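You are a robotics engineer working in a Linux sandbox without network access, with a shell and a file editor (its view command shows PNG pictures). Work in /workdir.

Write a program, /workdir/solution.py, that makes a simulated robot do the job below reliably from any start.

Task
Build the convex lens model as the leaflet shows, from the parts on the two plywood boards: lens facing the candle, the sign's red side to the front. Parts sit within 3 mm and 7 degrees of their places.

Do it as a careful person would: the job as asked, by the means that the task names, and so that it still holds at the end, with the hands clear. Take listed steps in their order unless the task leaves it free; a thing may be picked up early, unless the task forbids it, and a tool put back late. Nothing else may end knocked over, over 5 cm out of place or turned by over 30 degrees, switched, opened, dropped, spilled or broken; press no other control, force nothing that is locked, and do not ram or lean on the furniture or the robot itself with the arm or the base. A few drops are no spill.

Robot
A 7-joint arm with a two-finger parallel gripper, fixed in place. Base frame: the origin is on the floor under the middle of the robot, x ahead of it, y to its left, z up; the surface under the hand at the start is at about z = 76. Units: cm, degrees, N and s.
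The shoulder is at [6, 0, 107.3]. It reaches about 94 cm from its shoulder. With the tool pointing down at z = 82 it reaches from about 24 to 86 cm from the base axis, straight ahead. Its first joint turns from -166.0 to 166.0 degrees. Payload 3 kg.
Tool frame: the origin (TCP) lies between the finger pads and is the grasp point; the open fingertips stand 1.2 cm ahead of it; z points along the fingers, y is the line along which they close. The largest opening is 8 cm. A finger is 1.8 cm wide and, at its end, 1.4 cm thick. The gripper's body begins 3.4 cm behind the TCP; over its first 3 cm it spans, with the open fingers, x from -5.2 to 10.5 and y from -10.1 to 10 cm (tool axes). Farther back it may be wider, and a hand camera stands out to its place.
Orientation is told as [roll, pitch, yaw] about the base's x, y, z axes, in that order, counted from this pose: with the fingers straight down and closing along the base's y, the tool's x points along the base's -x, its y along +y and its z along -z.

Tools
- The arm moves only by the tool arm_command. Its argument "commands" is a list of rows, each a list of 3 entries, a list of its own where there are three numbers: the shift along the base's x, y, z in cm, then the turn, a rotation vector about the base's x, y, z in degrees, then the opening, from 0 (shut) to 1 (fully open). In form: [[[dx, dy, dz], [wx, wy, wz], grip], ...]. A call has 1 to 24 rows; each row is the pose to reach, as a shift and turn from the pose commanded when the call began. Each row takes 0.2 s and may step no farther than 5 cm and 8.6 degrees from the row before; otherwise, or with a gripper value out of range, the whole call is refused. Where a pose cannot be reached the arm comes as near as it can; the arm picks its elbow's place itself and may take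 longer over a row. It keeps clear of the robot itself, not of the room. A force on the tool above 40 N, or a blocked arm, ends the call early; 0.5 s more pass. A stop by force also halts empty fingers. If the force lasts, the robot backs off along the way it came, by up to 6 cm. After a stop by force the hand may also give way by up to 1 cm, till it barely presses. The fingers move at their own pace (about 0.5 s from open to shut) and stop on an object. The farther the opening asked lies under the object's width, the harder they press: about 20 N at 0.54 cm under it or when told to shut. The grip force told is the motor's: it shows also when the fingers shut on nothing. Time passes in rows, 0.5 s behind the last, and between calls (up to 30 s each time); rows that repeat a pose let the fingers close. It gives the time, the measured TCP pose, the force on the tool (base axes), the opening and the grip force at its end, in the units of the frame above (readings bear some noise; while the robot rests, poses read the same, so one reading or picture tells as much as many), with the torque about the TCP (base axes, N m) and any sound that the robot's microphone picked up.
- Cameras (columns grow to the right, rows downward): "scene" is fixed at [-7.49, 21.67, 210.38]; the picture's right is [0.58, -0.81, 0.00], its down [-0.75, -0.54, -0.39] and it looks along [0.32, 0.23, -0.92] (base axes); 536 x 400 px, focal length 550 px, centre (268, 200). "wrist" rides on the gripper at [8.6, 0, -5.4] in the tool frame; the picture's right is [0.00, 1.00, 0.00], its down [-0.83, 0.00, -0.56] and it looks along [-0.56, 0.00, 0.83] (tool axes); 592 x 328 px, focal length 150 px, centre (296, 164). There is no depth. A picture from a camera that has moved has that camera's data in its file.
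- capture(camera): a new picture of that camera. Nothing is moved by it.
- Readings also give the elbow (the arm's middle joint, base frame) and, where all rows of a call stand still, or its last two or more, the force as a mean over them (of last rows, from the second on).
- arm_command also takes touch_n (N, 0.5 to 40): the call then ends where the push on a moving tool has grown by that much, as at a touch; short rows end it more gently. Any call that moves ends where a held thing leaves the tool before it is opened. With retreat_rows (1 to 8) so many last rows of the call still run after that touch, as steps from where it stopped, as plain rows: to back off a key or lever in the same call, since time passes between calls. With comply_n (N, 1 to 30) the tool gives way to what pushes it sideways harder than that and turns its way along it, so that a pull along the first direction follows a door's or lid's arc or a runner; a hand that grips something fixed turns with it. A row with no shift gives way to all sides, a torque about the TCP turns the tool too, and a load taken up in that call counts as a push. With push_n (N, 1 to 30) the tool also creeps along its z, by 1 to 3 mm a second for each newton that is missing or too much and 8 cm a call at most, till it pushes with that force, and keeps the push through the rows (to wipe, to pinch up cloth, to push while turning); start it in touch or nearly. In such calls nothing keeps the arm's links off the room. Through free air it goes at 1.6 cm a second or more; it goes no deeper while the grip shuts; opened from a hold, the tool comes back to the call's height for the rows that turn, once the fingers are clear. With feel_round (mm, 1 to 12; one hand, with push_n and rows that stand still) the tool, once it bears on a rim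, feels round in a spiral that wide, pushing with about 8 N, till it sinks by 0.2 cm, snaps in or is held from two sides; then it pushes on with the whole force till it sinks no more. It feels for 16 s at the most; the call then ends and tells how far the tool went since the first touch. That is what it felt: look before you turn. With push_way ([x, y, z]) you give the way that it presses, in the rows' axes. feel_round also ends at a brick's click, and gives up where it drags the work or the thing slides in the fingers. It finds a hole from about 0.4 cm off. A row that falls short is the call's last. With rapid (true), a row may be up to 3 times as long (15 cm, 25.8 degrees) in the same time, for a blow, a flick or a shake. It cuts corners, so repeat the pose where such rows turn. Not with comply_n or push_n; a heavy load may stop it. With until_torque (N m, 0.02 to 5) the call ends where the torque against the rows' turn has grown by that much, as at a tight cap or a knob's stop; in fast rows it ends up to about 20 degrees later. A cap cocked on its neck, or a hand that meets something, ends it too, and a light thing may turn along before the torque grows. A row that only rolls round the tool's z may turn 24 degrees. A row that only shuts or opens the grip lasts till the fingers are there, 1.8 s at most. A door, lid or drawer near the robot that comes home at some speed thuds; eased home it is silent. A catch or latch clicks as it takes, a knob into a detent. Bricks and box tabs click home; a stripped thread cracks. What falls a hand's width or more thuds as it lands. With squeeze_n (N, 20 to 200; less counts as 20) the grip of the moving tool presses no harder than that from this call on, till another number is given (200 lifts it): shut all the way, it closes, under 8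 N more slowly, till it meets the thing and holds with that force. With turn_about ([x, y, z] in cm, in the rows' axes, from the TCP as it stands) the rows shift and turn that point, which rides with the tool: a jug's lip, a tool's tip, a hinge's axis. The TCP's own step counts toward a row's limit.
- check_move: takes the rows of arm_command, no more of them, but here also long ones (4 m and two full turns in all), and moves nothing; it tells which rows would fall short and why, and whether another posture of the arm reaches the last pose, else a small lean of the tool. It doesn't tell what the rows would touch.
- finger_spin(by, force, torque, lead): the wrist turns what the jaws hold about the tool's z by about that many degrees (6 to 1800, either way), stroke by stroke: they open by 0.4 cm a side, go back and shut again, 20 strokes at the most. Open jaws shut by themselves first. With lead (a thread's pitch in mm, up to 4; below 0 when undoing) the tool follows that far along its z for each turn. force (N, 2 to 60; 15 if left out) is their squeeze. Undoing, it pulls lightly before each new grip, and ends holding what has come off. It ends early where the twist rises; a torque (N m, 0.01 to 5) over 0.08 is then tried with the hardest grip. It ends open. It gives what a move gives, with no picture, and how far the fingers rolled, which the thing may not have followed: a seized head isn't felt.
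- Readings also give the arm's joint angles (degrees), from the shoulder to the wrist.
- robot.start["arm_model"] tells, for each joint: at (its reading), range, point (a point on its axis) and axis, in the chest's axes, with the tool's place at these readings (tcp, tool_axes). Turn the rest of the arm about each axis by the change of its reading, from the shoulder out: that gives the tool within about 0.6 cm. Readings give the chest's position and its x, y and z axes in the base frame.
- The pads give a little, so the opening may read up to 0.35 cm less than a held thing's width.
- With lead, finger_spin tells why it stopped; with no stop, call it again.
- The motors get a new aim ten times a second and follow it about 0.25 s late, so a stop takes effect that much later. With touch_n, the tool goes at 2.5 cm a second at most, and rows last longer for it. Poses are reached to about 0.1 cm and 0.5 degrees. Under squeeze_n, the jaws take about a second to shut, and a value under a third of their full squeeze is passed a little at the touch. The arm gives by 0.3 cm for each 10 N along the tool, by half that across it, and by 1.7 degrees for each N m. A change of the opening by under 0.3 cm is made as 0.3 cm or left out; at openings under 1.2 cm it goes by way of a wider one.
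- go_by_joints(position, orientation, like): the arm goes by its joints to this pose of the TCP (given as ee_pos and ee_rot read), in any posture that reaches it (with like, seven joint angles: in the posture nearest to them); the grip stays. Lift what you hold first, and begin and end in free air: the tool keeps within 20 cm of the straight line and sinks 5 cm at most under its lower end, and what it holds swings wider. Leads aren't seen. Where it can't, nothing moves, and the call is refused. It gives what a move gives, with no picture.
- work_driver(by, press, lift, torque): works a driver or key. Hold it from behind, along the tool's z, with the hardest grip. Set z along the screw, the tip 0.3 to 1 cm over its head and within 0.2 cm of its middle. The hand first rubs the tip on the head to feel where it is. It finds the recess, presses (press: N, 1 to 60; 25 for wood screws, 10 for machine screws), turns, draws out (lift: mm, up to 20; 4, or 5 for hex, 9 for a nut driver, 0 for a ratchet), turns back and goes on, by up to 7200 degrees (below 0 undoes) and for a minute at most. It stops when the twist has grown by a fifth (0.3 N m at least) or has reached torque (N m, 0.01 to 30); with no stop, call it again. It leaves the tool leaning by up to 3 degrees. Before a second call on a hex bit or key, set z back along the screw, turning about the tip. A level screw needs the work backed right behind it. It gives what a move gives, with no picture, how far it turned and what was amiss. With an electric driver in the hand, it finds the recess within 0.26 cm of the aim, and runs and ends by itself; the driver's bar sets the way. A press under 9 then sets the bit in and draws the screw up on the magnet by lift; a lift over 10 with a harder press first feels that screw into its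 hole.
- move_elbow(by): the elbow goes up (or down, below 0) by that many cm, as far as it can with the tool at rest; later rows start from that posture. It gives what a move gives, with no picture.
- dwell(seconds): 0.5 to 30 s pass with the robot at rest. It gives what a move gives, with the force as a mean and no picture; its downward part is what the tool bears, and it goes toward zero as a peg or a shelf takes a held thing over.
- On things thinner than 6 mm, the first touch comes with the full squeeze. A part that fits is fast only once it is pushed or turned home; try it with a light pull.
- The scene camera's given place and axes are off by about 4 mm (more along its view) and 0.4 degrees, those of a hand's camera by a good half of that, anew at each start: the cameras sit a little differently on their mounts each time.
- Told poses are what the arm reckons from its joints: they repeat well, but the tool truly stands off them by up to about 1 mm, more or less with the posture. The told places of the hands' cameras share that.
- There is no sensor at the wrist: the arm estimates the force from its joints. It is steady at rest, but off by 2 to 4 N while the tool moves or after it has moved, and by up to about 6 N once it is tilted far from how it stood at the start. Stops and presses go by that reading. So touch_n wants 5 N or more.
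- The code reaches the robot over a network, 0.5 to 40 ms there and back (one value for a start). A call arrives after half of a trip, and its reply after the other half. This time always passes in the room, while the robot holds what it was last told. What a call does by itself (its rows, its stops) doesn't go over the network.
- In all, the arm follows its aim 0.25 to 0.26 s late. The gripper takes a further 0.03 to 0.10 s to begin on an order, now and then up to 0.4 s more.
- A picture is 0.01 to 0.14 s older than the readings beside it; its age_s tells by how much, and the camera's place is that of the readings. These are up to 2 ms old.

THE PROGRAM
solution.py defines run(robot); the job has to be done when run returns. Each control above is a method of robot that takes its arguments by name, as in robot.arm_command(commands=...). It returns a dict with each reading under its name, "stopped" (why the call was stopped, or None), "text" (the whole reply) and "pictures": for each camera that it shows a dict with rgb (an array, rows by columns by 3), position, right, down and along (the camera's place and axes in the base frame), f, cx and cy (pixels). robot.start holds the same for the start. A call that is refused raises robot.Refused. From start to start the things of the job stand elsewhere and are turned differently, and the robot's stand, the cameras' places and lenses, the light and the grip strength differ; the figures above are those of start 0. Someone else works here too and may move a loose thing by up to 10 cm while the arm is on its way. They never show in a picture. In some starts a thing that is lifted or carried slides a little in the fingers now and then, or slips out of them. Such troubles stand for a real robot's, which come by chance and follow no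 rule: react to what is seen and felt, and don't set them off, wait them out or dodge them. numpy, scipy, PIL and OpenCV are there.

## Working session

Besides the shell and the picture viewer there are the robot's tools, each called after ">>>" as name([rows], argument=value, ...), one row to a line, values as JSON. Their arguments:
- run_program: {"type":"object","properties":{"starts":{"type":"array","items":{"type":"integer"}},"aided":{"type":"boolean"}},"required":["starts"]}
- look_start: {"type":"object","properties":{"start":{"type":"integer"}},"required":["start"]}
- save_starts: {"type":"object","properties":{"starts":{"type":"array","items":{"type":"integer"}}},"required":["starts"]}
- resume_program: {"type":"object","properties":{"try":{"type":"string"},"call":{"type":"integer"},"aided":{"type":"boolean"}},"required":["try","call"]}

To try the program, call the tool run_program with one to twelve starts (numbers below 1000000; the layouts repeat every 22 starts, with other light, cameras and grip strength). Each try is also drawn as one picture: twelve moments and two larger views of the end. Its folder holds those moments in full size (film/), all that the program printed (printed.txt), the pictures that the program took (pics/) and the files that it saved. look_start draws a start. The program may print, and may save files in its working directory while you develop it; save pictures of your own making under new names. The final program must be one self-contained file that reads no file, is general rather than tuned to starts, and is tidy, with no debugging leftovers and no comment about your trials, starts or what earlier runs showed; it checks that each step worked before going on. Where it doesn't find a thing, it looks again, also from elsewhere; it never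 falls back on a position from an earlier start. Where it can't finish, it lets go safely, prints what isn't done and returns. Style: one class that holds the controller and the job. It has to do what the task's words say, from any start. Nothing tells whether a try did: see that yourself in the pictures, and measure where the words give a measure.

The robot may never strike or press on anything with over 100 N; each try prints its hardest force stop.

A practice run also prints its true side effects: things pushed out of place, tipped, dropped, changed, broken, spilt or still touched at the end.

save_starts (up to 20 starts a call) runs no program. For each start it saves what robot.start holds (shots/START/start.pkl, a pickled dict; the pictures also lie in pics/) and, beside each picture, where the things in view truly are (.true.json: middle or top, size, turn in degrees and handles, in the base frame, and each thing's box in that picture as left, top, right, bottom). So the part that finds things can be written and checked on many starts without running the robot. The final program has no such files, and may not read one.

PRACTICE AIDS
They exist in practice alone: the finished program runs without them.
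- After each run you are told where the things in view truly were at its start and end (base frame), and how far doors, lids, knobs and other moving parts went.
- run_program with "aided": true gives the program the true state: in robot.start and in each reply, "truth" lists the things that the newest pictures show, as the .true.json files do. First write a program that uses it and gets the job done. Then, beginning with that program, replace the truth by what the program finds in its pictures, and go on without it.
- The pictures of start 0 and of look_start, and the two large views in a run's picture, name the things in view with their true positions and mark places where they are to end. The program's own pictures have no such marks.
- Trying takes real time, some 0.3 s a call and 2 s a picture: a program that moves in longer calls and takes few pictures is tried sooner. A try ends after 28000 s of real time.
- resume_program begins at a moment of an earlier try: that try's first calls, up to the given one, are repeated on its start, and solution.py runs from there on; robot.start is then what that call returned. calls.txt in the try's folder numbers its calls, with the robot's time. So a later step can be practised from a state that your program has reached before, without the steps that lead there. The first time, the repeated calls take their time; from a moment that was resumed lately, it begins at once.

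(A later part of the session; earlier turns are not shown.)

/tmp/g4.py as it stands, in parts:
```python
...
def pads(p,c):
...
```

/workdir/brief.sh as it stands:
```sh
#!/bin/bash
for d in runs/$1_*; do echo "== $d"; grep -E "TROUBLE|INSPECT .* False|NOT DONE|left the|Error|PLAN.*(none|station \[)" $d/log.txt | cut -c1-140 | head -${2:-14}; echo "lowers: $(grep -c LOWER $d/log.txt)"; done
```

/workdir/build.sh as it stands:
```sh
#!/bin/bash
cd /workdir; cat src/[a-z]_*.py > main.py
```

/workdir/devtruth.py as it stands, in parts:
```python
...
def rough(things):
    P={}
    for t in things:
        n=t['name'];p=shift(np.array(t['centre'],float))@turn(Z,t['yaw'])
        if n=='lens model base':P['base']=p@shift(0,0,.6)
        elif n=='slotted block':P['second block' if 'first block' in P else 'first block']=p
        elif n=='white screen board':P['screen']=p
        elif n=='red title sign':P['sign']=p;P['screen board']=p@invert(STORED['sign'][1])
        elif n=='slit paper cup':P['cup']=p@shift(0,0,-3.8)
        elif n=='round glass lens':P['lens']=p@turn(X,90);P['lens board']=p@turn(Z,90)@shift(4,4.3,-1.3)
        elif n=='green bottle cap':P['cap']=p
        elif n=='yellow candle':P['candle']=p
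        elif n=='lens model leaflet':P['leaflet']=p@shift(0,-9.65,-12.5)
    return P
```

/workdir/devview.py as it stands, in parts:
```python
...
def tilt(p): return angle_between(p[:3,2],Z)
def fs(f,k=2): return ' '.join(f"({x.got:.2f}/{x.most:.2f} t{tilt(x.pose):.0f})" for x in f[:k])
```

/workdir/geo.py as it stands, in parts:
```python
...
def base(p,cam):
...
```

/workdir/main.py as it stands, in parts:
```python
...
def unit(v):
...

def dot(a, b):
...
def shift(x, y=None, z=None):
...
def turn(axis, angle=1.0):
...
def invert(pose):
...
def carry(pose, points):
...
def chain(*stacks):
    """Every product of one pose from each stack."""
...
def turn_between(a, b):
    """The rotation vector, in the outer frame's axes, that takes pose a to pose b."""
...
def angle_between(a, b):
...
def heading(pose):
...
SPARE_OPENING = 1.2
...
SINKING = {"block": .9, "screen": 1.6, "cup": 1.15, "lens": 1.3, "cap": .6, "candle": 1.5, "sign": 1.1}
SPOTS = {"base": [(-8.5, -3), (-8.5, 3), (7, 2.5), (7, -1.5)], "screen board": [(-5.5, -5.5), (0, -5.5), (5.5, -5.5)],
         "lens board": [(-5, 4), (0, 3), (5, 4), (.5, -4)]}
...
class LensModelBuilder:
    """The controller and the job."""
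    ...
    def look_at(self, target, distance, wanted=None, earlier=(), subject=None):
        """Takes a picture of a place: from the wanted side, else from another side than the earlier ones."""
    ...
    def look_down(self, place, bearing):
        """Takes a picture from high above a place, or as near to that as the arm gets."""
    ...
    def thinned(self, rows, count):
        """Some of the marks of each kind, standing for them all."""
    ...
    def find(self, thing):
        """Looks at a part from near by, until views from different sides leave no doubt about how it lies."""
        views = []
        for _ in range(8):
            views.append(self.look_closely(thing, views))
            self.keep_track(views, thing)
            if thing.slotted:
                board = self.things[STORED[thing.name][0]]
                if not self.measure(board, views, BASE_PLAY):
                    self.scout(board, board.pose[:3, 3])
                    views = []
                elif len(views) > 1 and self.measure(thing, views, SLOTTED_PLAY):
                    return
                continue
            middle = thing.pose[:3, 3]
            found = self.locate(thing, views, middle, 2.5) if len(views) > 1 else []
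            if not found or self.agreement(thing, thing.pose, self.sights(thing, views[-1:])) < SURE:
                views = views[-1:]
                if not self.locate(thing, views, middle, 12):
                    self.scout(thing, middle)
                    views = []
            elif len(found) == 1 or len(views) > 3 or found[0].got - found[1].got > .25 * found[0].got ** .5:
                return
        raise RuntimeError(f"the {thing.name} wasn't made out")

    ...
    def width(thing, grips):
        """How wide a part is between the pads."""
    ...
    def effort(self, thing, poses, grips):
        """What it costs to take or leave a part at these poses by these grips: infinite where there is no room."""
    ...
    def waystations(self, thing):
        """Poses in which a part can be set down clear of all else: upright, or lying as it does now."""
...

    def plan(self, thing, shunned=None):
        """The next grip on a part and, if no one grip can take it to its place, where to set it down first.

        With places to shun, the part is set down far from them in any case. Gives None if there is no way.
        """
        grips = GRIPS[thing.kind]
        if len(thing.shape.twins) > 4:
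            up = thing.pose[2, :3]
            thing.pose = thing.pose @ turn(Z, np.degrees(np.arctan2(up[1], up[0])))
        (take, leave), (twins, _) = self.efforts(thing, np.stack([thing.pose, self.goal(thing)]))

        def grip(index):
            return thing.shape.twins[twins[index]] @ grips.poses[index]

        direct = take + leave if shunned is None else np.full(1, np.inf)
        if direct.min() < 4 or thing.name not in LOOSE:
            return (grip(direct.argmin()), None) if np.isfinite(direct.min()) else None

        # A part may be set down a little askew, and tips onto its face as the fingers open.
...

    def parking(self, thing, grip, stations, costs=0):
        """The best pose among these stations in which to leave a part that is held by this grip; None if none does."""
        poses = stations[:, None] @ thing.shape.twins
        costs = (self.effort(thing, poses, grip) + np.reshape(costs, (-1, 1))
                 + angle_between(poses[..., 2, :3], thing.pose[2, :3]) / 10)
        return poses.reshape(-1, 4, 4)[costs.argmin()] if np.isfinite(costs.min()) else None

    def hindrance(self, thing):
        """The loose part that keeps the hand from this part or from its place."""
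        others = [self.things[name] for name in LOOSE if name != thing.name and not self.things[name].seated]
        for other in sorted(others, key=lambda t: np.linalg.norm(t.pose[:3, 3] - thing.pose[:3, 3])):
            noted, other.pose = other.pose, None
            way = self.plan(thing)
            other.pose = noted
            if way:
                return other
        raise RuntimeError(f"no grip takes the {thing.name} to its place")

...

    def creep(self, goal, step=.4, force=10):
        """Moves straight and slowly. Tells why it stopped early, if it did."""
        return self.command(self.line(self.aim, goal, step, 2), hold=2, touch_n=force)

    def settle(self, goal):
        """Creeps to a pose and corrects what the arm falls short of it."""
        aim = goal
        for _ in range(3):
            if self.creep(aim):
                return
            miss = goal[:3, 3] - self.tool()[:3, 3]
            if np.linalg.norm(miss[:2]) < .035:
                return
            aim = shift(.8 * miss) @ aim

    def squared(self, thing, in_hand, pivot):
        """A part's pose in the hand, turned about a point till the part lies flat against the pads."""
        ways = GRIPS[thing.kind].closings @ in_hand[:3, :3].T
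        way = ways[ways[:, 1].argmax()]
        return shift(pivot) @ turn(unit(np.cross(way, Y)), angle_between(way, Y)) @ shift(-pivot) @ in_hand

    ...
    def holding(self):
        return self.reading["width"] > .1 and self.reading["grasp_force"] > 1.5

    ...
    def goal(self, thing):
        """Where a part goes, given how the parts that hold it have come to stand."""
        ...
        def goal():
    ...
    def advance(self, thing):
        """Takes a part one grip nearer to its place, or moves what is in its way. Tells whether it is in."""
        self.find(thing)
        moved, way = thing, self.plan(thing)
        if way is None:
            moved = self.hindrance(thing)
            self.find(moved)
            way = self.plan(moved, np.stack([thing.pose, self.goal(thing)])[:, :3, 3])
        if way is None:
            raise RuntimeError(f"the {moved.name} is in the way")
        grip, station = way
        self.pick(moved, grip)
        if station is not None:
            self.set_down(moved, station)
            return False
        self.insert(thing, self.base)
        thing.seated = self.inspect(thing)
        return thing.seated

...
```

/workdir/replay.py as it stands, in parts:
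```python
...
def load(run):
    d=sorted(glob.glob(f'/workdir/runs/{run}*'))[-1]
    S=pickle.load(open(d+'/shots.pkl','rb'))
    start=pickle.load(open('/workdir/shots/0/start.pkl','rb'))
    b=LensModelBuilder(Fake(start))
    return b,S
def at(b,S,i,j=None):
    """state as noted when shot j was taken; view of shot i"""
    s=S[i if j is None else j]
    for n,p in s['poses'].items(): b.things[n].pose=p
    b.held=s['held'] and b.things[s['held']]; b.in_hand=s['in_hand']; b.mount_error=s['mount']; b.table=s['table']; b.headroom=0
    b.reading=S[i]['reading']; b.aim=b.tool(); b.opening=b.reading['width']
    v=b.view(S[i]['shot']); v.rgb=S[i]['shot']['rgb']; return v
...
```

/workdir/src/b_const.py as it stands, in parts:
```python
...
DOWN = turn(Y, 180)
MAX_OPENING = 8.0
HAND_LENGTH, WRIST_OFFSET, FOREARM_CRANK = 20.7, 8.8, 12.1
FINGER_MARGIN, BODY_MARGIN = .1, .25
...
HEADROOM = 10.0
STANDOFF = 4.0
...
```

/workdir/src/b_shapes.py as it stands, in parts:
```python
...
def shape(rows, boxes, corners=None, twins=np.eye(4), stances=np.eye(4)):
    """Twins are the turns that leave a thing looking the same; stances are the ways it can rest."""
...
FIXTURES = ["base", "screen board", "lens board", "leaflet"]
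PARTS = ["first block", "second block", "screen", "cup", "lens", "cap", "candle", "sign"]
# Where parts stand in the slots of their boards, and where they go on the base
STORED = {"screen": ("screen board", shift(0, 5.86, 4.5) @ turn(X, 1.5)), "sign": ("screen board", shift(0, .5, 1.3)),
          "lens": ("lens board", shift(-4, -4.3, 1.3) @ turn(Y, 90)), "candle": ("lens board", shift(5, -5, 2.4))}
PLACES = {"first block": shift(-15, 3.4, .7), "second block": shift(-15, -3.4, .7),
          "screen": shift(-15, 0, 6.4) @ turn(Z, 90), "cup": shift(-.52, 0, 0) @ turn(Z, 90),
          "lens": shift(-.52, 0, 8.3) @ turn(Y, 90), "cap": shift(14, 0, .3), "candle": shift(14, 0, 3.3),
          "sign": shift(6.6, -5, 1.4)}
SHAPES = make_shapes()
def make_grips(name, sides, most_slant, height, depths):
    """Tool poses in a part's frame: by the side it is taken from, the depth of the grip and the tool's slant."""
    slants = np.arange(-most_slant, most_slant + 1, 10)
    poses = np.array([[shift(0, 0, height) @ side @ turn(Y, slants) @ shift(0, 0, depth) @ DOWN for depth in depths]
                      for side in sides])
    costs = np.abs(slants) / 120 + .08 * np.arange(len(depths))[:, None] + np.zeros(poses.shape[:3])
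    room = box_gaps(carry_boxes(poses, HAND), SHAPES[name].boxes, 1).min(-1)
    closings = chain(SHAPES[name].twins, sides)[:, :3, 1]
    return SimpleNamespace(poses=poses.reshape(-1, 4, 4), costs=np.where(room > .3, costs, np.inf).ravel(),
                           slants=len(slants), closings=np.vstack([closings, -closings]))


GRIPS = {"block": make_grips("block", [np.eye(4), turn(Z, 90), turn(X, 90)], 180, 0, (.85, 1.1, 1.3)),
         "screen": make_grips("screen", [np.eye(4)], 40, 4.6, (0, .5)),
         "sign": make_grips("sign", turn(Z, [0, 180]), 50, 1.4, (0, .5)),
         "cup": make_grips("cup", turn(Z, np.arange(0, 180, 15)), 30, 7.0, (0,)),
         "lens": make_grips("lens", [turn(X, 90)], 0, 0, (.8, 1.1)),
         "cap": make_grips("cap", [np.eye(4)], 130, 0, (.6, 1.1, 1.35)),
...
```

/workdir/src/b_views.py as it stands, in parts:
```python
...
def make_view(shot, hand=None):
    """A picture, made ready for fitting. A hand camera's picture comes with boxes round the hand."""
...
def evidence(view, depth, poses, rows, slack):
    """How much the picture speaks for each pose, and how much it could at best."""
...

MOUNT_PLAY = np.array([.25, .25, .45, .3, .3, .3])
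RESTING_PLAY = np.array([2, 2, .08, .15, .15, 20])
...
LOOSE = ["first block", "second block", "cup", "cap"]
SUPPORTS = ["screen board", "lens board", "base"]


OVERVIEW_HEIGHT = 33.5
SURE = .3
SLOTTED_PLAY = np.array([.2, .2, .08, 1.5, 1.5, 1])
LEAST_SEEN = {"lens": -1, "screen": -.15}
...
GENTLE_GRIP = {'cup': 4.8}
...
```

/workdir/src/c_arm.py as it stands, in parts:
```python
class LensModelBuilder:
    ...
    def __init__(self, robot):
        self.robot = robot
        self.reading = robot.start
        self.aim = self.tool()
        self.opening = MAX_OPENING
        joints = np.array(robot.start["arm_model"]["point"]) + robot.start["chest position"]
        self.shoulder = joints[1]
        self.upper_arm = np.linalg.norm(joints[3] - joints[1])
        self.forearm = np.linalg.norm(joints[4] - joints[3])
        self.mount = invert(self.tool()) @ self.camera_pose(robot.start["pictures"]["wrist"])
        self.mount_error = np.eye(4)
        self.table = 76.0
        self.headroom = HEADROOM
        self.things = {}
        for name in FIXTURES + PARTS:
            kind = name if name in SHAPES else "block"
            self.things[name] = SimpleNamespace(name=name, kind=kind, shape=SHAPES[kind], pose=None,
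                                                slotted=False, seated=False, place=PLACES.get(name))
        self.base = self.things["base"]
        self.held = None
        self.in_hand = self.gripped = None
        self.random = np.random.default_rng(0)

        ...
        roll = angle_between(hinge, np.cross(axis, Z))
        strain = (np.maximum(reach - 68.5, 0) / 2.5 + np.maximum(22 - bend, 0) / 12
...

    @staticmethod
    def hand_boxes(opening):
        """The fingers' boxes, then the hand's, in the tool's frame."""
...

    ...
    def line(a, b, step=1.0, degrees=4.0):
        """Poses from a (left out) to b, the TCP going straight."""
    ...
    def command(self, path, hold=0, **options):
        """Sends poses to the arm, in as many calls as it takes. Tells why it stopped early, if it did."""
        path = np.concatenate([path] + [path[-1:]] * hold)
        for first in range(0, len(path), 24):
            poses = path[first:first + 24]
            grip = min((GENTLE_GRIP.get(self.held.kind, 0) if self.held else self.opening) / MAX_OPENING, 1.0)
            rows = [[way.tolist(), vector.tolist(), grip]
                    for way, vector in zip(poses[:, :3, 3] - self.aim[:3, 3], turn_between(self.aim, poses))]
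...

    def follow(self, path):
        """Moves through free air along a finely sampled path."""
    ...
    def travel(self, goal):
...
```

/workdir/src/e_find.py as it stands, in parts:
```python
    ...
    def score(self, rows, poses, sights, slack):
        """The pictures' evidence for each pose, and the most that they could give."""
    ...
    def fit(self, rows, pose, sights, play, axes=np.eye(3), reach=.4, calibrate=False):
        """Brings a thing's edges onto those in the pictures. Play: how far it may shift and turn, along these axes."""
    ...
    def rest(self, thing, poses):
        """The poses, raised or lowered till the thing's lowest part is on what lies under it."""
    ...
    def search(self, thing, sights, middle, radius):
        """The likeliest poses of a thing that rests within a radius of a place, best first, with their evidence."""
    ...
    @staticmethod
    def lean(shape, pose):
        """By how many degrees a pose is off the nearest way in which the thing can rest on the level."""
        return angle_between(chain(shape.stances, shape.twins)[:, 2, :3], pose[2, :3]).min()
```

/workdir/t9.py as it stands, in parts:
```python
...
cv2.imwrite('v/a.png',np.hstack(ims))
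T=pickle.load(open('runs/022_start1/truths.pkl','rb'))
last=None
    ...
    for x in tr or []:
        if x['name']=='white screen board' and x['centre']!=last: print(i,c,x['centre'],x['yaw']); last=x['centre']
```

```bash
cd /workdir; cp -r src src_v1; python - <<'E'
import re
p='src/b_views.py'; s=open(p).read()
i=s.index('MOUNT_PLAY = np.array'); s=s[:i].rstrip()+'\n\n\n'
open(p,'w').write(s)

p='src/b_shapes.py'; s=open(p).read()
s=s.replace('''PARTS = ["first block", "second block", "screen", "cup", "lens", "cap", "candle", "sign"]
''','''SUPPORTS = ["screen board", "lens board", "base"]
# The parts in the leaflet's order, those that lie about freely, and those that stand in other parts
PARTS = ["first block", "second block", "screen", "cup", "lens", "cap", "candle", "sign"]
LOOSE = ["first block", "second block", "cup", "cap"]
HOLDERS = {"screen": ["first block", "second block"], "lens": ["cup"], "candle": ["cap"]}
''')
s=s.replace('shift(0, 5.86, 4.5) @ turn(X, 1.5))','shift(0, 6, 4.55))')
open(p,'w').write(s)

open('src/b_x.py','w').write('''# How far a pose may be corrected from pictures: shifts along x, y and z, then turns about them
MOUNT_PLAY = np.array([.25, .25, .45, .3, .3, .3])
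RESTING_PLAY = np.array([2, 2, .08, .15, .15, 20])
LEANING_PLAY = np.array([2, 2, .4, 15, 15, 20])
SUPPORT_PLAY = np.array([.3, .3, .08, .15, .15, .6])
LEVEL_PLAY = np.array([.15, .15, .04, .15, .15, 2])
PROPPED_PLAY = np.array([.15, .15, .04, 1.5, 1.5, 1.5])
SLOTTED_PLAY = np.array([.25, .25, .12, 2, 2, 2.5])
HOLDER_PLAY = np.array([.15, .15, .08, 1, 1, 2])
HELD_PLAY = np.array([.04, .15, .03, 1, .4, 1.5])
EDGE_TRUST = .15
# The share of a thing's marks that the pictures must bear out
SURE, FAINT = .3, .22
LEAST_SEEN = {"lens": 0, "screen": .1}
OVERVIEW_HEIGHT = 33.5

# Planning: the cost of a further grip, and by how many slants a part may be set down askew
REGRIP = 2.0
TIPPING = {"block": 2, "cap": 3, "cup": 0}
ELBOW_ROOM = 14

# Handling: forces in N. The paper cup is held at an opening a little under its width.
SQUEEZE, PRESS = 20, 8
CUP_WIDTH, CUP_OPENING = 5.4, 5.0
OVERSHOOT = .2
WEDGING = 2.3
NUDGES = [(0, 0)] * 3 + [(r * np.cos(a), r * np.sin(a))
                         for r in (.06, .12) for a in np.radians([0, 180, 90, 270, 45, 225, 135, 315])]
WELL_SEATED = {"cup": .13}
ATTEMPTS = 10


''')

p='src/b_const.py'; s=open(p).read()
s=s.replace('MAX_OPENING = 8.0\n','MAX_OPENING, FINGERTIP = 8.0, 1.2\n')
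open(p,'w').write(s)

p='src/c_arm.py'; s=open(p).read()
s=s.replace('''            self.things[name] = SimpleNamespace(name=name, kind=kind, shape=SHAPES[kind], pose=None,
                                                slotted=False, seated=False, place=PLACES.get(name))
''','''            # The support is the board or the base in whose slot a part stands; seated: it was seen to sit well.
            self.things[name] = SimpleNamespace(name=name, kind=kind, shape=SHAPES[kind], pose=None,
                                                support=None, seated=False, failures=0)
''')
s=s.replace('''        for first in range(0, len(path), 24):
            poses = path[first:first + 24]
            grip = min((GENTLE_GRIP.get(self.held.kind, 0) if self.held else self.opening) / MAX_OPENING, 1.0)
''','''        opening = self.opening if self.held is None else CUP_OPENING * (self.held.kind == "cup")
        grip = float(min(opening / MAX_OPENING, 1))
        for first in range(0, len(path), 24):
            poses = path[first:first + 24]
''')
s=s.replace('''    @staticmethod
    def camera_pose(shot):''','''    def creep(self, goal, step=.4, force=10):
        """Moves straight and slowly. Tells why it stopped early, if it did."""
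        return self.command(self.line(self.aim, goal, step, 2), hold=2, touch_n=force)

    def settle(self, goal):
        """Creeps to a pose and corrects what the arm falls short of it."""
        aim = goal
        for _ in range(3):
            if self.creep(aim):
                return
            miss = goal[:3, 3] - self.tool()[:3, 3]
            if np.linalg.norm(miss[:2]) < .035:
                return
            aim = shift(.8 * miss) @ aim

    def draw_back(self):
        self.creep(self.aim @ shift(0, 0, -STANDOFF))

    @staticmethod
    def camera_pose(shot):''')
open(p,'w').write(s)
E
cat > src/f_survey.py <<'E'
    # ------------------------------------------------------------------ learning where everything is

    def agreement(self, thing, pose, sights):
        """From about -1 to 1: how well the pictures bear out a pose. Too little in view counts as no evidence."""
        got, most = self.score(thing.shape.marks, pose[None], sights, .05)[:, 0]
        return got / max(most, .25)

    def move(self, thing, pose):
        """Notes a new pose of a thing, and so of the parts that stand in it."""
        for part in self.things.values():
            if part.support is thing:
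                part.pose = pose @ invert(thing.pose) @ part.pose
        thing.pose = pose

    def locate(self, thing, views, middle, radius, least=SURE):
        """Searches pictures for a thing and notes its pose, if it is there. Gives the likeliest poses."""
        found = self.search(thing, self.sights(thing, views), middle, radius)
        if not found or found[0].got < least * max(found[0].most, .5 * len(views)):
            return []
        self.move(thing, found[0].pose)
        return found

    def measure(self, thing, views, play, reach=.35, tries=None):
        """Corrects the pose of a thing that is about where it is noted, or at one of the tries. Tells if it is."""
        sights, pose = self.sights(thing, views), thing.pose
        if tries is not None:
            pose = tries[self.score(thing.shape.marks, tries, sights, .1)[0].argmax()]
        pose = self.fit(thing.shape.marks, pose, sights, play, reach=reach)
        if self.agreement(thing, pose, sights) < LEAST_SEEN.get(thing.kind, SURE):
            return False
        self.move(thing, pose)
        return True

    @staticmethod
    def foot(thing, pose):
        corners = carry(pose, thing.shape.corners)
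        return corners[corners[:, 2] < corners[:, 2].min() + 1].mean(0)

    def measure_slotted(self, thing, views):
        """Measures a part that stands in a slot or hole, where a tall one may lean either way."""
        tries = None
        if thing.name in STORED:
            foot = self.foot(thing, thing.pose) + .5 * Z
            axes = unit(np.cross(Z, GRIPS[thing.kind].closings @ thing.pose[:3, :3].T))
            tries = chain(shift(foot), turn(axes[:, None], np.arange(12.)), shift(-foot), thing.pose)
            tries = tries[self.lean(thing.shape, tries) < 7.5]
        return self.measure(thing, views, SLOTTED_PLAY, .45, tries if tries is not None and len(tries) else None)

    def find_base(self):
        here = self.tool()[:3, 3]
        pictures = self.robot.start["pictures"]
        for view in (self.view(pictures["wrist"]), make_view(pictures["scene"])):
            if self.locate(self.base, [view], here, 50, .45):
                return
        bearing = np.degrees(np.arctan2(here[1], here[0]))
        for aside in bearing + np.array([0, -40, 40, -80, 80]):
            place = turn(Z, aside)[:3, 0] * 55
            if self.locate(self.base, [self.look_down(place, aside)], place, 45, .45):
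                return
        raise RuntimeError("the base wasn't found")

    def facing(self):
        """The base's pose, turned about if need be so that its y points away from the robot."""
        away = self.base.pose[:3, 1] @ (self.base.pose[:3, 3] - self.shoulder) > 0
        return self.base.pose @ turn(Z, 0 if away else 180)

    def overview(self, x, y=-8):
        """A picture from high above a place near the base."""
        return self.look_down(carry(self.facing(), [(x, y, 0)])[0], heading(self.facing()) + 90)

    def survey(self):
        """Finds the base, the boards and the leaflet from above, checks the hand camera, and finds the parts."""
        self.find_base()
        middle = self.base.pose[:3, 3]
        above = [self.overview(-18), self.overview(18)]
        if not self.locate(self.base, above, middle, 12):
            raise RuntimeError("the base wasn't found again")
        for name in FIXTURES[1:]:
            views = list(above)
            for place in ((0, 0), (-38, -5), (38, -5), None):
                if self.locate(self.things[name], views[-2:], middle, 52) or place is None:
                    break
                views.append(self.overview(*place))
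        for name, (board, place) in STORED.items():
            part, board = self.things[name], self.things[board]
            if board.pose is None:
                raise RuntimeError(f"the {board.name} wasn't found")
            part.support, part.pose = board, board.pose @ place
        self.calibrate(above)
        for name, parts in (("lens board", ["cup", "cap"]), ("screen board", ["first block", "second block"])):
            self.survey_board(self.things[name], [self.things[part] for part in parts])
        self.headroom = 0.0

    def feel_base(self):
        """The height of the base's top, from a light touch with the fingertips."""
        self.opening = 1.5
        tool = shift(carry(self.facing(), [(-8, 0, FINGERTIP)])[0]) @ turn(Z, heading(self.facing()) + 90) @ DOWN
        self.travel(shift(0, 0, HEADROOM) @ tool)
        above = self.aim
        self.follow(self.line(above, shift(0, 0, 1.5) @ tool))
        met = self.creep(shift(0, 0, -1.5) @ tool, .1, PRESS)
        height = self.tool()[2, 3] - FINGERTIP
        self.follow(self.line(self.aim, above))
        if not met:
            raise RuntimeError("the base wasn't felt")
        return height

    def calibrate(self, above):
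        """Learns how the hand camera truly sits on its mount, from a touch and views of the base from all sides."""
        views, facing = list(above), self.facing()
        for x, side in ((-5, (0, .6, 1)), (0, (-.7, 0, 1)), (5, (0, -.6, 1)), (0, (.7, 0, 1))):
            views.append(self.look_at(carry(facing, [(x, 0, 0)])[0], 19, facing[:3, :3] @ side))
        for reach, felt in ((.8, False), (.4, False), (.6, True), (.3, True)):
            if felt and reach > .5:
                self.base.pose[2, 3] = self.feel_base()
            self.base.pose = self.fit(self.base.shape.marks, self.base.pose, self.sights(self.base, views),
                                      (2, 2, .002 if felt else 1, .05, .05, 5), reach=reach, calibrate=True)
        if self.agreement(self.base, self.base.pose, self.sights(self.base, views)) < SURE:
            raise RuntimeError("the views of the base don't agree")
        self.table = self.base.pose[2, 3] - 2 * self.base.shape.boxes[0, 3, 2]

    def survey_board(self, board, loose):
        middle = board.pose[:3, 3]
        views = [self.look_at(middle, 25, Z)]
        views.append(self.look_at(middle, 24, earlier=views))
        self.move(board, self.rest(board, board.pose))
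        if not self.measure(board, views, RESTING_PLAY, .8):
            self.scout(board, middle)
        for thing in self.things.values():
            if thing.support is board:
                self.measure_slotted(thing, views)
        for thing in loose:
            if not self.locate(thing, views, middle, 21, FAINT):
                self.scout(thing, middle)

    def scout(self, thing, place):
        """Looks for a thing from high up: round a place, then over the boards and the base."""
        headroom, self.headroom, seen = self.headroom, HEADROOM, []
        try:
            for place in [place] * 2 + [self.things[name].pose[:3, 3] for name in SUPPORTS]:
                place = np.append(place[:2], self.table + 2)
                seen.append(self.look_at(place, 25, None if seen else Z, seen))
                seen.append(self.look_at(place, 22, earlier=seen))
                if self.locate(thing, seen[-2:], place, 28, FAINT):
                    return
            raise RuntimeError(f"the {thing.name} wasn't found")
        finally:
            self.headroom = headroom

    def keep_track(self, view, but=None):
        """Finds anew what a picture doesn't show where it was. Tells whether anything has moved."""
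        moved = False
        for thing in (self.things[name] for name in SUPPORTS + LOOSE):
            if thing is not but and thing is not self.held and thing.support is None:
                noted = thing.pose
                got, most = self.score(thing.shape.marks, noted[None], self.sights(thing, [view]), .15)[:, 0]
                if most > .35 and got < .1 * most and self.locate(thing, [view], noted[:3, 3], 12, .45):
                    moved |= np.linalg.norm(thing.pose[:3, 3] - noted[:3, 3]) > .7
        return moved

    def look_closely(self, thing, earlier):
        middle = carry(thing.pose, thing.shape.corners).mean(0)
        return self.look_at(middle, 9 + .6 * thing.shape.size, earlier=earlier, subject=thing)

    def find_slotted(self, thing, views):
        """Looks from several sides at a part that should stand in a slot or hole. Tells whether it does."""
        views, support = list(views), thing.support
        for more in range(4):
            views.append(self.look_closely(thing, views))
            self.keep_track(views[-1])
            if not self.measure(support, views, SUPPORT_PLAY):
                self.scout(support, support.pose[:3, 3])
                views = []
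            elif more and len(views) > 1 and self.measure_slotted(thing, views):
                return True
        thing.support, thing.seated = None, False
        return False

    def find(self, thing):
        """Looks at a part from near by, until views from different sides leave no doubt about how it stands."""
        if thing.support is not None and self.find_slotted(thing, []):
            return
        views, screen = [], self.things["screen"]
        for _ in range(8):
            views.append(self.look_closely(thing, views))
            self.keep_track(views[-1], thing)
            middle = thing.pose[:3, 3]
            if len(views) > 1 and screen.support is not None and np.linalg.norm(screen.pose[:3, 3] - middle) < 20:
                self.measure_slotted(screen, views)
            found = self.locate(thing, views, middle, 2.5) if len(views) > 1 else []
            if not found or self.agreement(thing, thing.pose, self.sights(thing, views[-1:])) < FAINT:
                views = views[-1:]
                if not self.locate(thing, views, middle, 12):
                    self.scout(thing, middle)
                    views = []
            elif len(found) == 1 or len(views) > 3 or found[0].got - found[1].got > .25 * found[0].got ** .5:
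                return
        raise RuntimeError(f"the {thing.name} wasn't made out")

E
python - <<'E'
p='/workdir/src/e_find.py'; s=open(p).read()
s=s.replace('''    def lean(shape, pose):
        """By how many degrees a pose is off the nearest way in which the thing can rest on the level."""
        return angle_between(chain(shape.stances, shape.twins)[:, 2, :3], pose[2, :3]).min()
''','''    def lean(shape, poses):
        """By how many degrees each pose is off the nearest way in which the thing can rest on the level."""
        return angle_between(chain(shape.stances, shape.twins)[:, 2, :3], poses[..., None, 2, :3]).min(-1)
''')
open(p,'w').write(s)
p='/workdir/src/b_shapes.py'; s=open(p).read()
s=s.replace('''closings=np.vstack([closings, -closings]))''','''closings=np.unique(np.vstack([closings, -closings]).round(6) + 0, axis=0))''')
open(p,'w').write(s)
E
```

```text
(no output)
```

```bash
cd /workdir; python - <<'E'
s=open('src/g_handle.py').read()
i=s.index('    def plan(self'); j=s.index('    def parking(self')
head=s[:i]; 
plan=s[i:j]
plan=plan.replace('def plan(self, thing, shunned=None):','def plan(self, thing, goal, shunned=None):').replace('np.stack([thing.pose, self.goal(thing)]))\n','np.stack([thing.pose, goal]))\n        take += .3 * thing.failures * self.random.random(len(take))\n').replace('can take it to its place','can take it to the goal')
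k=s.index('    def hindrance(self')
parking=s[j:k]
open('src/g_plan.py','w').write(head+plan+parking+'''    def hindrance(self, thing, goal):
        """The loose part that keeps the hand from this part or from its goal."""
        others = [self.things[name] for name in LOOSE if name != thing.name and self.things[name].support is None]
        for other in sorted(others, key=lambda t: np.linalg.norm(t.pose[:3, 3] - thing.pose[:3, 3])):
            noted, other.pose = other.pose, None
            way = self.plan(thing, goal)
            other.pose = noted
            if way:
                return other
        raise RuntimeError(f"no grip takes the {thing.name} to its place")

''')
E
rm src/g_handle.py
cat > src/h_handle.py <<'E'
    # ------------------------------------------------------------------ handling parts

    def squared(self, thing, in_hand, pivot):
        """A part's pose in the hand, turned about a point till the part lies flat against the pads."""
        ways = GRIPS[thing.kind].closings @ in_hand[:3, :3].T
        way = ways[ways[:, 1].argmax()]
        return shift(pivot) @ turn(unit(np.cross(way, Y)), angle_between(way, Y)) @ shift(-pivot) @ in_hand

    def pick(self, thing, grip):
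        """Takes a part by a grip and lifts it clear."""
        self.opening = self.width(thing, grip) + SPARE_OPENING
        self.travel(thing.pose @ grip @ shift(0, 0, -STANDOFF))
        views = [self.look()]
        if self.keep_track(views[0]):
            raise RuntimeError(f"things have moved round the {thing.name}")
        level = thing.name in LOOSE and self.lean(thing.shape, thing.pose) < 8
        noted, play = thing.pose, LEVEL_PLAY if level else PROPPED_PLAY
        self.measure(thing, views, play)
        tool = thing.pose @ grip
        self.follow(self.line(self.aim, tool @ shift(0, 0, -STANDOFF)))
        if self.creep(tool):
            self.draw_back()
            raise RuntimeError(f"the fingers didn't get round the {thing.name}")
        thing.pose = noted
        self.measure(thing, views + [self.look()], play)
        self.held, in_hand = thing, invert(self.tool()) @ thing.pose
        self.gripped = self.squared(thing, in_hand, in_hand[:3, 3] * Y)
        self.gripped[1, 3] = 0
        self.in_hand = self.gripped
        self.command(self.aim[None], hold=4, squeeze_n=SQUEEZE)
        self.command(self.aim[None], hold=2)
        width = self.width(thing, invert(self.in_hand))
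        if not self.holding() or not .85 * width - .1 < self.reading["width"] < width + .25:
            self.release()
            raise RuntimeError(f"the fingers didn't close on the {thing.name} as they should")
        self.opening, thing.support, thing.seated = self.reading["width"], None, False
        if self.creep(shift(0, 0, SINKING[thing.kind] + 1.5) @ self.aim, .3, 15):
            raise RuntimeError(f"the {thing.name} didn't come up")
        self.measure_held(self.look())

    def holding(self):
        return self.reading["width"] > .1 and self.reading["grasp_force"] > 1

    def release(self):
        """Opens a little and draws the fingers back."""
        thing, self.held = self.held, None
        thing.pose = self.tool() @ self.in_hand
        self.opening = max(self.reading["width"], self.width(thing, invert(self.in_hand))) + SPARE_OPENING
        self.command(self.aim[None], hold=5)
        self.draw_back()

    def slid(self, sights):
        """The pose in the hand that fits a picture best, if the held part may have slid and turned between the pads."""
        thing, tool = self.held, self.tool()
        rows, spread = self.thinned(thing.shape.marks, 50), np.array([.45, .45, 10])
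        slides, count = np.zeros((1, 3)), 1200
        for scale in (1, .3, .12, .05):
            slides = (slides[:, None] + scale * spread * self.random.normal(size=(count, 3))).reshape(-1, 3)
            poses = shift(slides[:, 0], 0, slides[:, 1]) @ turn(Y, slides[:, 2]) @ self.gripped
            got, most = self.score(rows, tool @ poses, sights, .2 * scale)
            order = np.argsort(.02 * dot(slides / spread, slides / spread) - got / np.maximum(most, .25))
            slides, count = slides[order[:10]], 25
        return poses[order[0]]

    def measure_held(self, view):
        """Corrects the pose of the held part in the hand."""
        thing, tool = self.held, self.tool()
        if not self.holding():
            raise RuntimeError(f"the {thing.name} slipped out")
        sights = self.sights(thing, [view])
        anchors = [self.gripped, self.slid(sights)]
        poses = [self.fit(thing.shape.marks, tool @ anchor, sights, HELD_PLAY, tool[:3, :3], .3) for anchor in anchors]
        agreements = [self.agreement(thing, pose, sights) for pose in poses]
        best = int(agreements[1] > agreements[0] + SLIDE_EVIDENCE)
        if agreements[best] < LEAST_SEEN.get(thing.kind, FAINT):
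            raise RuntimeError(f"the {thing.name} isn't in the hand as it should be")
        foot = carry(invert(tool), [self.foot(thing, poses[best])])[0]
        self.gripped, self.in_hand = anchors[best], self.squared(thing, invert(tool) @ poses[best], foot)

    def lower(self, tool):
        """Lowers the held part till it bears. Gives how far above the aimed-at pose it stays."""
        way = tool[2, 3] - self.tool()[2, 3] - OVERSHOOT
        self.creep(shift(0, 0, way) @ self.aim, .1, PRESS)
        return self.tool()[2, 3] - tool[2, 3]

    def hang_lower(self, by):
        """Takes in that the held part hangs lower than noted: along the line of sight, which pictures show worst."""
        sight = unit(self.foot(self.held, self.tool() @ self.in_hand) - (self.tool() @ self.mount)[:3, 3])
        self.gripped = shift(-by * sight[2] / (sight[2] ** 2 + .15) * sight @ self.tool()[:3, :3]) @ self.gripped

    def ease(self):
        """Takes the arm's push off a part that bears on something."""
        self.command((shift(0, 0, max(self.tool()[2, 3] - self.aim[2, 3], 0)) @ self.aim)[None], hold=1)

    def wedge(self):
        """Turns the held screen a little, till it bears on opposite walls of its two slots and so can't lean."""
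        seated, middle = self.aim, (self.aim @ self.in_hand)[:3, 3]
        turned = shift(middle) @ turn(Z, self.random.choice((-WEDGING, WEDGING))) @ shift(-middle) @ seated
        self.creep(shift(0, 0, .2) @ seated, .1)
        self.command(self.line(self.aim, shift(0, 0, .2) @ turned, 1, .5), hold=2)
        self.creep(turned, .1)

    def set_down(self, thing, pose):
        self.travel(shift(0, 0, 1.5) @ pose @ invert(self.in_hand))
        self.measure_held(self.look())
        self.lower(self.rest(thing, self.tool() @ self.in_hand) @ invert(self.in_hand))
        self.ease()
        self.release()

    def holders(self, thing, support):
        return [self.things[name] for name in HOLDERS.get(thing.name, ()) if support is self.base]

    def goal(self, thing, support):
        """Where a part goes on its board, or on the base, given how the parts that hold it have come to stand."""
        if support is not self.base:
            return support.pose @ STORED[thing.name][1]
        offsets = [part.pose[:3, 3] - (support.pose @ PLACES[part.name])[:3, 3] for part in self.holders(thing, support)]
        return shift(np.mean(offsets or [np.zeros(3)], 0) * (1, 1, 0)) @ support.pose @ PLACES[thing.name]

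    def insert(self, thing, support):
        """Sets the held part into its place on the base, or back into its slot on a board."""
        def tool(height):
            return shift(0, 0, height) @ self.goal(thing, support) @ twin @ invert(self.in_hand)

        def sight():
            view = self.look()
            self.measure_held(view)
            if not self.measure(support, [view], SUPPORT_PLAY):
                self.keep_track(view)
                raise RuntimeError(f"the {support.name} isn't where it was")
            for holder in self.holders(thing, support):
                self.measure(holder, [view], HOLDER_PLAY)

        sinking = SINKING[thing.kind] if support is self.base else SLOT_DEPTH
        twins = thing.shape.twins
        twin = twins[self.effort(thing, self.goal(thing, support) @ twins, invert(self.in_hand)).argmin()]
        self.travel(tool(sinking + 1.5))
        sight()
        self.creep(tool(sinking + .5))
        for nudge in NUDGES:
            sight()
            self.settle(shift(support.pose[:3, :2] @ nudge) @ tool(sinking + .2))
            left = self.lower(tool(0))
            if left < .4 * sinking:
                self.ease()
                if thing.kind == "screen" and support is self.base:
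                    self.wedge()
                self.release()
                thing.support = support
                return
            if left > sinking - .15:
                self.hang_lower(left - sinking)
            self.creep(shift(0, 0, .5 + max(sinking - left, 0)) @ self.tool())
        raise RuntimeError(f"the {thing.name} doesn't go into its place")

    def free_hand(self):
        """After a mishap: finds a part that slipped out, or puts down one that is still held."""
        thing = self.held
        if thing is None:
            return
        self.command(self.aim[None], hold=3)
        thing.pose = self.tool() @ self.in_hand
        if not self.holding():
            self.held, self.opening, thing.pose = None, 2.0, self.rest(thing, thing.pose)
            self.scout(thing, thing.pose[:3, 3])
        elif thing.name in STORED:
            self.insert(thing, self.things[STORED[thing.name][0]])
        else:
            station = self.parking(thing, invert(self.in_hand), self.waystations(thing))
            if station is None:
                raise RuntimeError(f"there is no room to put the {thing.name} down")
            self.set_down(thing, station)

E
cat > src/i_job.py <<'E'
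    # ------------------------------------------------------------------ the job

    def misplacement(self, thing):
        """How far a part is noted to be from its place, in cm and degrees. Heights are the least sure."""
        errors = invert(PLACES[thing.name]) @ invert(self.base.pose) @ thing.pose @ thing.shape.twins
        x, y, z = PLACES[thing.name][:3, :3] @ errors[0, :3, 3]
        angles = (angle_between(errors[:, :3, 2], Z) if len(errors) > 4
                  else np.linalg.norm(turn_between(np.eye(4), errors), axis=-1))
        return np.linalg.norm([x, y, max(abs(z) - .08, 0)]), angles.min()

    def sits_well(self, thing):
        if thing.support is not self.base:
            return False
        distance, angle = self.misplacement(thing)
        return distance < min(WELL_SEATED.get(thing.kind, .2) + .03 * thing.failures, .28) and angle < 5

    def bring(self, thing, support):
        """Takes a part one grip nearer to its place on a support, or moves aside what is in its way."""
        moved, goal = thing, self.goal(thing, support)
        way = self.plan(thing, goal)
        if way is None:
            moved = self.hindrance(thing, goal)
            self.find(moved)
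            way = self.plan(moved, self.goal(moved, self.base), np.stack([thing.pose, goal])[:, :3, 3])
        if way is None:
            raise RuntimeError(f"the {moved.name} is in the way")
        grip, station = way
        self.pick(moved, grip)
        if station is None:
            self.insert(thing, support)
        else:
            self.set_down(moved, station)

    def advance(self, thing):
        """Finds a part and, unless it sits well in its place, does the next thing that gets it there."""
        self.find(thing)
        thing.seated = self.sits_well(thing)
        if thing.seated:
            return
        thing.failures += thing.support is self.base
        for name, holders in HOLDERS.items():
            rider = self.things[name]
            if thing.name in holders and rider.support is self.base and self.find_slotted(rider):
                self.bring(rider, self.things[STORED[name][0]])
                return
        self.bring(thing, self.base)

    def install(self, thing):
        for _ in range(ATTEMPTS):
            if thing.seated:
                return
            try:
                self.free_hand()
                self.advance(thing)
            except (RuntimeError, self.robot.Refused) as trouble:
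                self.report(trouble)
                thing.failures += 1
        if not thing.seated:
            raise RuntimeError(f"the {thing.name} couldn't be set in its place")

    def check_model(self):
        """Looks the whole model over. Tells whether every part still sits well."""
        facing, views = self.facing(), []
        for x, side in ((-10, (.3, -.7, 1)), (-8, (.5, .5, 1)), (5, (-.3, .6, 1)), (8, (0, -.7, 1))):
            views.append(self.look_at(carry(facing, [(x, 0, 3)])[0], 18, facing[:3, :3] @ side))
        self.measure(self.base, views, SUPPORT_PLAY)
        for thing in (self.things[name] for name in PARTS):
            thing.seated = self.measure_slotted(thing, views) and self.sits_well(thing)
        return all(self.things[name].seated for name in PARTS)

    def let_go(self):
        """Leaves the hand empty and well above the work."""
        if self.held is not None:
            try:
                self.free_hand()
            except (RuntimeError, self.robot.Refused):
                if self.held is not None:
                    self.creep(shift(0, 0, self.table - self.aim[2, 3]) @ self.aim, .3, PRESS)
                    self.release()
        if self.base.pose is not None:
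            self.overview(0, -18)

    def report(self, trouble):
        print(trouble)

    def build(self):
        try:
            self.survey()
            for last_round in (False, False, True):
                for name in PARTS:
                    self.install(self.things[name])
                if last_round or self.check_model():
                    break
        except (RuntimeError, self.robot.Refused) as trouble:
            self.report(trouble)
        try:
            self.let_go()
        except (RuntimeError, self.robot.Refused) as trouble:
            self.report(trouble)
        missing = [name for name in PARTS if not self.things[name].seated]
        print("Not in place: " + ", ".join(missing) if missing else "The model is built.")


def run(robot):
    LensModelBuilder(robot).build()
E
python - <<'E'
p='/workdir/src/f_survey.py'; s=open(p).read()
s=s.replace('''    def find_slotted(self, thing, views):
        """Looks from several sides at a part that should stand in a slot or hole. Tells whether it does."""
        views, support = list(views), thing.support
        for more in range(4):
''','''    def find_slotted(self, thing):
        """Looks from several sides at a part that should stand in a slot or hole. Tells whether it does."""
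        views, support = [], thing.support
        for _ in range(4):
''').replace('elif more and len(views) > 1 and','elif len(views) > 1 and').replace('self.find_slotted(thing, [])','self.find_slotted(thing)')
open(p,'w').write(s)
p='/workdir/src/b_x.py'; s=open(p).read()
s=s.replace('OVERVIEW_HEIGHT','SLIDE_EVIDENCE = .15\nOVERVIEW_HEIGHT').replace('ATTEMPTS = 10','ATTEMPTS = 12')
open(p,'w').write(s)
p='/workdir/src/b_shapes.py'; s=open(p).read()
s=s.replace('SPOTS = {','SLOT_DEPTH = 1.2\nSPOTS = {')
open(p,'w').write(s)
E
./build.sh
cat > dev.py <<'E'
import sys,pickle,time,traceback; sys.path.insert(0,'/workdir')
from main import *
np.set_printoptions(precision=2,suppress=True,linewidth=200)
def pv(p): return f"{p[:3,3].round(2)} h{heading(p):.1f} t{angle_between(p[:3,2],Z):.1f}"
def dv(a,b,axes=None):
    A=np.eye(3) if axes is None else axes[:3,:3]
    return f"d{((b[:3,3]-a[:3,3])@A*10).round(1)}mm r{(turn_between(a,b)@A).round(1)}"
TRUE={'block':'slotted block','screen':'white screen board','sign':'red title sign','cup':'slit paper cup','lens':'round glass lens','cap':'green bottle cap','candle':'yellow candle'}
class Dev(LensModelBuilder):
    def __init__(s,robot):
        s.lines=[];s.shots=[];s.ags=[];s.cpu=time.process_time();super().__init__(robot)
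    def say(s,*a): s.lines.append(f"{s.reading['clock']:.0f} "+' '.join(map(str,a)))
    def view(s,shot):
        v=super().view(shot); v.id=len(s.shots)
        s.shots.append(dict(shot=shot,reading={k:x for k,x in s.reading.items() if k not in('pictures','truth')},poses={n:t.pose for n,t in s.things.items()},supports={n:t.support and t.support.name for n,t in s.things.items()},held=s.held and s.held.name,in_hand=s.in_hand,gripped=s.gripped,mount=s.mount_error,table=s.table))
        return v
    def command(s,path,hold=0,**o):
        r=super().command(path,hold,**o)
        if r or 'sound' in s.reading['text']: s.say('   STOP',(r or '').replace('the force on the tool changed by as much as was asked; the commanded pose now lies on the row','touch;')[:45],s.reading['force'],s.reading.get('sound'),'w',s.reading['width'])
        return r
    def locate(s,t,views,m,r,*a):
        f=super().locate(t,views,m,r,*a); s.say(' locate',t.name,[getattr(v,'id',-1) for v in views],r,pv(f[0].pose) if f else None,[f"{x.got:.2f}/{x.most:.2f}" for x in f[:2]]); return f
    def agreement(s,*a):
        s.ag=super().agreement(*a); s.ags=s.ags[-1:]+[round(s.ag,2)]; return s.ag
    def measure(s,t,views,*a,**k):
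        p=t.pose;r=super().measure(t,views,*a,**k); s.say(' measure',t.name,[v.id for v in views],r,f"{s.ag:.2f}",dv(p,t.pose,s.base.pose)); return r
    def slid(s,*a):
        s.alt=super().slid(*a); return s.alt
    def measure_held(s,v):
        p=s.alt=s.gripped
        try: return super().measure_held(v)
        finally: s.say(' SLID' if p is not s.gripped else ' held',s.held.kind,[v.id],*s.ags,dv(p,s.in_hand),'w',s.reading['width'],'alt',dv(p,s.alt))
    def plan(s,t,*a):
        way=super().plan(t,*a)
        if not way: s.say('PLAN',t.name,'none'); return way
        g,st=way; s.say('PLAN',t.name,pv(t.pose),'tool tilt',angle_between((t.pose@g)[:3,2],-Z).round(),'grip',g[:3,3].round(1),'station',None if st is None else pv(st)); return g,st
    def pick(s,t,g):
        try: return super().pick(t,g)
        finally: s.say(' picked w',s.reading['width'],s.reading['grasp_force'])
    def lower(s,tool,*a):
        e=dv(tool,s.tool(),s.base.pose);f0=s.reading['force'];r=super().lower(tool,*a); s.say(' LOWER',s.held.kind,'from',e,'->',dv(tool,s.tool(),s.base.pose),f"left {r:.2f}",'F',np.subtract(s.reading['force'],f0).round(1)); return r
    def sits_well(s,t):
        r=super().sits_well(t)
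        if t.support is s.base: s.say('INSPECT',t.name,r,np.round(s.misplacement(t),2),((invert(s.base.pose)@t.pose)[:3,3]-PLACES[t.name][:3,3]).round(2))
        return r
    def check_model(s):
        s.say('CHECK'); return super().check_model()
    def report(s,t): s.say('TROUBLE',t)
    def look(s):
        r=s.robot.capture(camera="wrist"); v=s.view(r["pictures"]["wrist"]); s.shots[-1]['truth']=tr=r.get('truth')
        if tr and s.held:
            c=[t for t in tr if t['name']==TRUE[s.held.kind]]
            if c:
                c=min(c,key=lambda t:np.linalg.norm(np.subtract(t['centre'],s.tool()[:3,3])))
                s.say('   true in hand',carry(invert(s.tool()),[c['centre']])[0],'noted',carry(s.in_hand,[{'cup':(0,0,3.8),'candle':(0,0,0)}.get(s.held.kind,(0,0,0))])[0])
        return v
    def feel_base(s):
        z=s.base.pose[2,3]; h=super().feel_base(); s.say('felt',round(h,2),'seen',round(z,2)); return h
    def calibrate(s,*a):
        super().calibrate(*a); s.say('calib',dv(np.eye(4),s.mount_error),pv(s.base.pose),f"{s.ag:.2f}")
    def finish(b):
        for n in PARTS:
            if not b.things[n].seated: b.say('NOT DONE',n)
        b.say('END cpu',round(time.process_time()-b.cpu),'shots',len(b.shots))
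        pickle.dump([(x['reading']['clock'],x.get('truth')) for x in b.shots],open('truths.pkl','wb'))
        open('log.txt','w').write('\n'.join(b.lines)+'\n'); pickle.dump(b.shots,open('shots.pkl','wb'))
def run(robot):
    b=Dev(robot)
    try: b.build()
    except Exception: b.lines.append(traceback.format_exc()[-900:]); print(b.lines[-1][-100:])
    b.finish()
E
python - <<'E'
s=open('/workdir/replay.py').read()
s=s.replace("    b.held=s['held']","    for n,p in s.get('supports',{}).items(): b.things[n].support=p and b.things[p]\n    b.gripped=s.get('gripped')\n    b.held=s['held']")
open('/workdir/replay.py','w').write(s)
E
python -c "import dev"; python -m pyflakes main.py 2>&1 | head
```

```text
python3.13: No module named pyflakes
```

>>> run_program(starts=[2,4], aided=true)

```text
start 2: the program ran to its end; ended at 936 s after 465 calls; force stops 0; side effects: none; picture: runs/023_start2/film.png
truly, at the start (base frame, cm): lens model base middle [35.9, 62.4, 77.8], turned -42.0 degrees; slotted block middle [-3.4, 82.9, 77.2], turned -105.0 degrees; slotted block middle [8.8, 72.5, 79.2], turned -45.0 degrees; white screen board middle [14.4, 83.0, 82.1], turned -45.0 degrees; red title sign middle [10.6, 79.2, 78.9], turned -45.0 degrees; slit paper cup middle [58.2, 44.0, 81.4], turned 40.0 degrees; round glass lens middle [51.5, 39.0, 78.9], turned -140.0 degrees; green bottle cap middle [51.2, 32.7, 78.5], turned 170.0 degrees; yellow candle middle [56.9, 31.7, 80.0], turned 130.0 degrees
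truly, at the end (base frame, cm): lens model base middle [35.9, 62.4, 77.8], turned -42.0 degrees; slotted block middle [22.5, 70.0, 79.1], turned -44.0 degrees; slotted block middle [27.2, 75.0, 79.1], turned -43.0 degrees; white screen board middle [24.8, 72.5, 84.8], turned -133.0 degrees; red title sign middle [37.4, 54.3, 79.8], turned -42.0 degrees; slit paper cup middle [35.6, 62.7, 82.2], turned 47.0 degrees; round glass lens middle [35.6, 62.7, 86.7], turned -131.0 degrees; green bottle cap middle [46.3, 53.0, 78.7], turned 116.0 degrees; yellow candle middle [46.3, 53.1, 81.7], turned 141.0 degrees
truly, parts that move: lighter trigger slides from 0 (shut) to 8 (open) mm: -0 at the start, -0 to -0 on the way, -0 at the end; matchbox tray slides from 0 (shut) to 98 (open) mm: 0 at the start, 0 to 0 on the way, 0 at the end
The model is built.

start 4: the program ran to its end; ended at 741 s after 368 calls; force stops 0; side effects: none; picture: runs/023_start4/film.png
truly, at the start (base frame, cm): lens model base middle [42.7, 50.6, 77.8], turned -41.0 degrees; slotted block middle [17.6, 76.4, 79.2], turned -64.0 degrees; slotted block middle [12.6, 72.8, 79.2], turned 127.0 degrees; white screen board middle [20.7, 76.5, 82.1], turned -58.0 degrees; red title sign middle [16.1, 73.7, 78.9], turned -58.0 degrees; slit paper cup middle [64.5, 33.6, 81.4], turned 46.0 degrees; round glass lens middle [58.3, 28.0, 78.9], turned -134.0 degrees; green bottle cap middle [72.6, 29.8, 78.5], turned -152.0 degrees; yellow candle middle [64.3, 21.2, 80.0], turned 136.0 degrees; lens parts board middle [64.2, 28.3, 76.8], turned -44.0 degrees
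truly, at the end (base frame, cm): lens model base middle [42.7, 50.6, 77.8], turned -41.0 degrees; slotted block middle [29.1, 57.9, 79.1], turned -42.0 degrees; slotted block middle [33.6, 63.0, 79.1], turned 138.0 degrees; white screen board middle [31.5, 60.3, 84.8], turned -131.0 degrees; red title sign middle [44.4, 42.5, 79.8], turned -41.0 degrees; slit paper cup middle [42.2, 51.0, 82.2], turned 49.0 degrees; round glass lens middle [42.1, 50.9, 86.7], turned 49.0 degrees; green bottle cap middle [53.2, 41.4, 78.7], turned -123.0 degrees; yellow candle middle [53.1, 41.4, 81.7], turned -137.0 degrees
truly, parts that move: lighter trigger slides from 0 (shut) to 8 (open) mm: -0 at the start, -0 to -0 on the way, -0 at the end; matchbox tray slides from 0 (shut) to 98 (open) mm: 0 at the start, 0 to 0 on the way, 0 at the end
The model is built.
```

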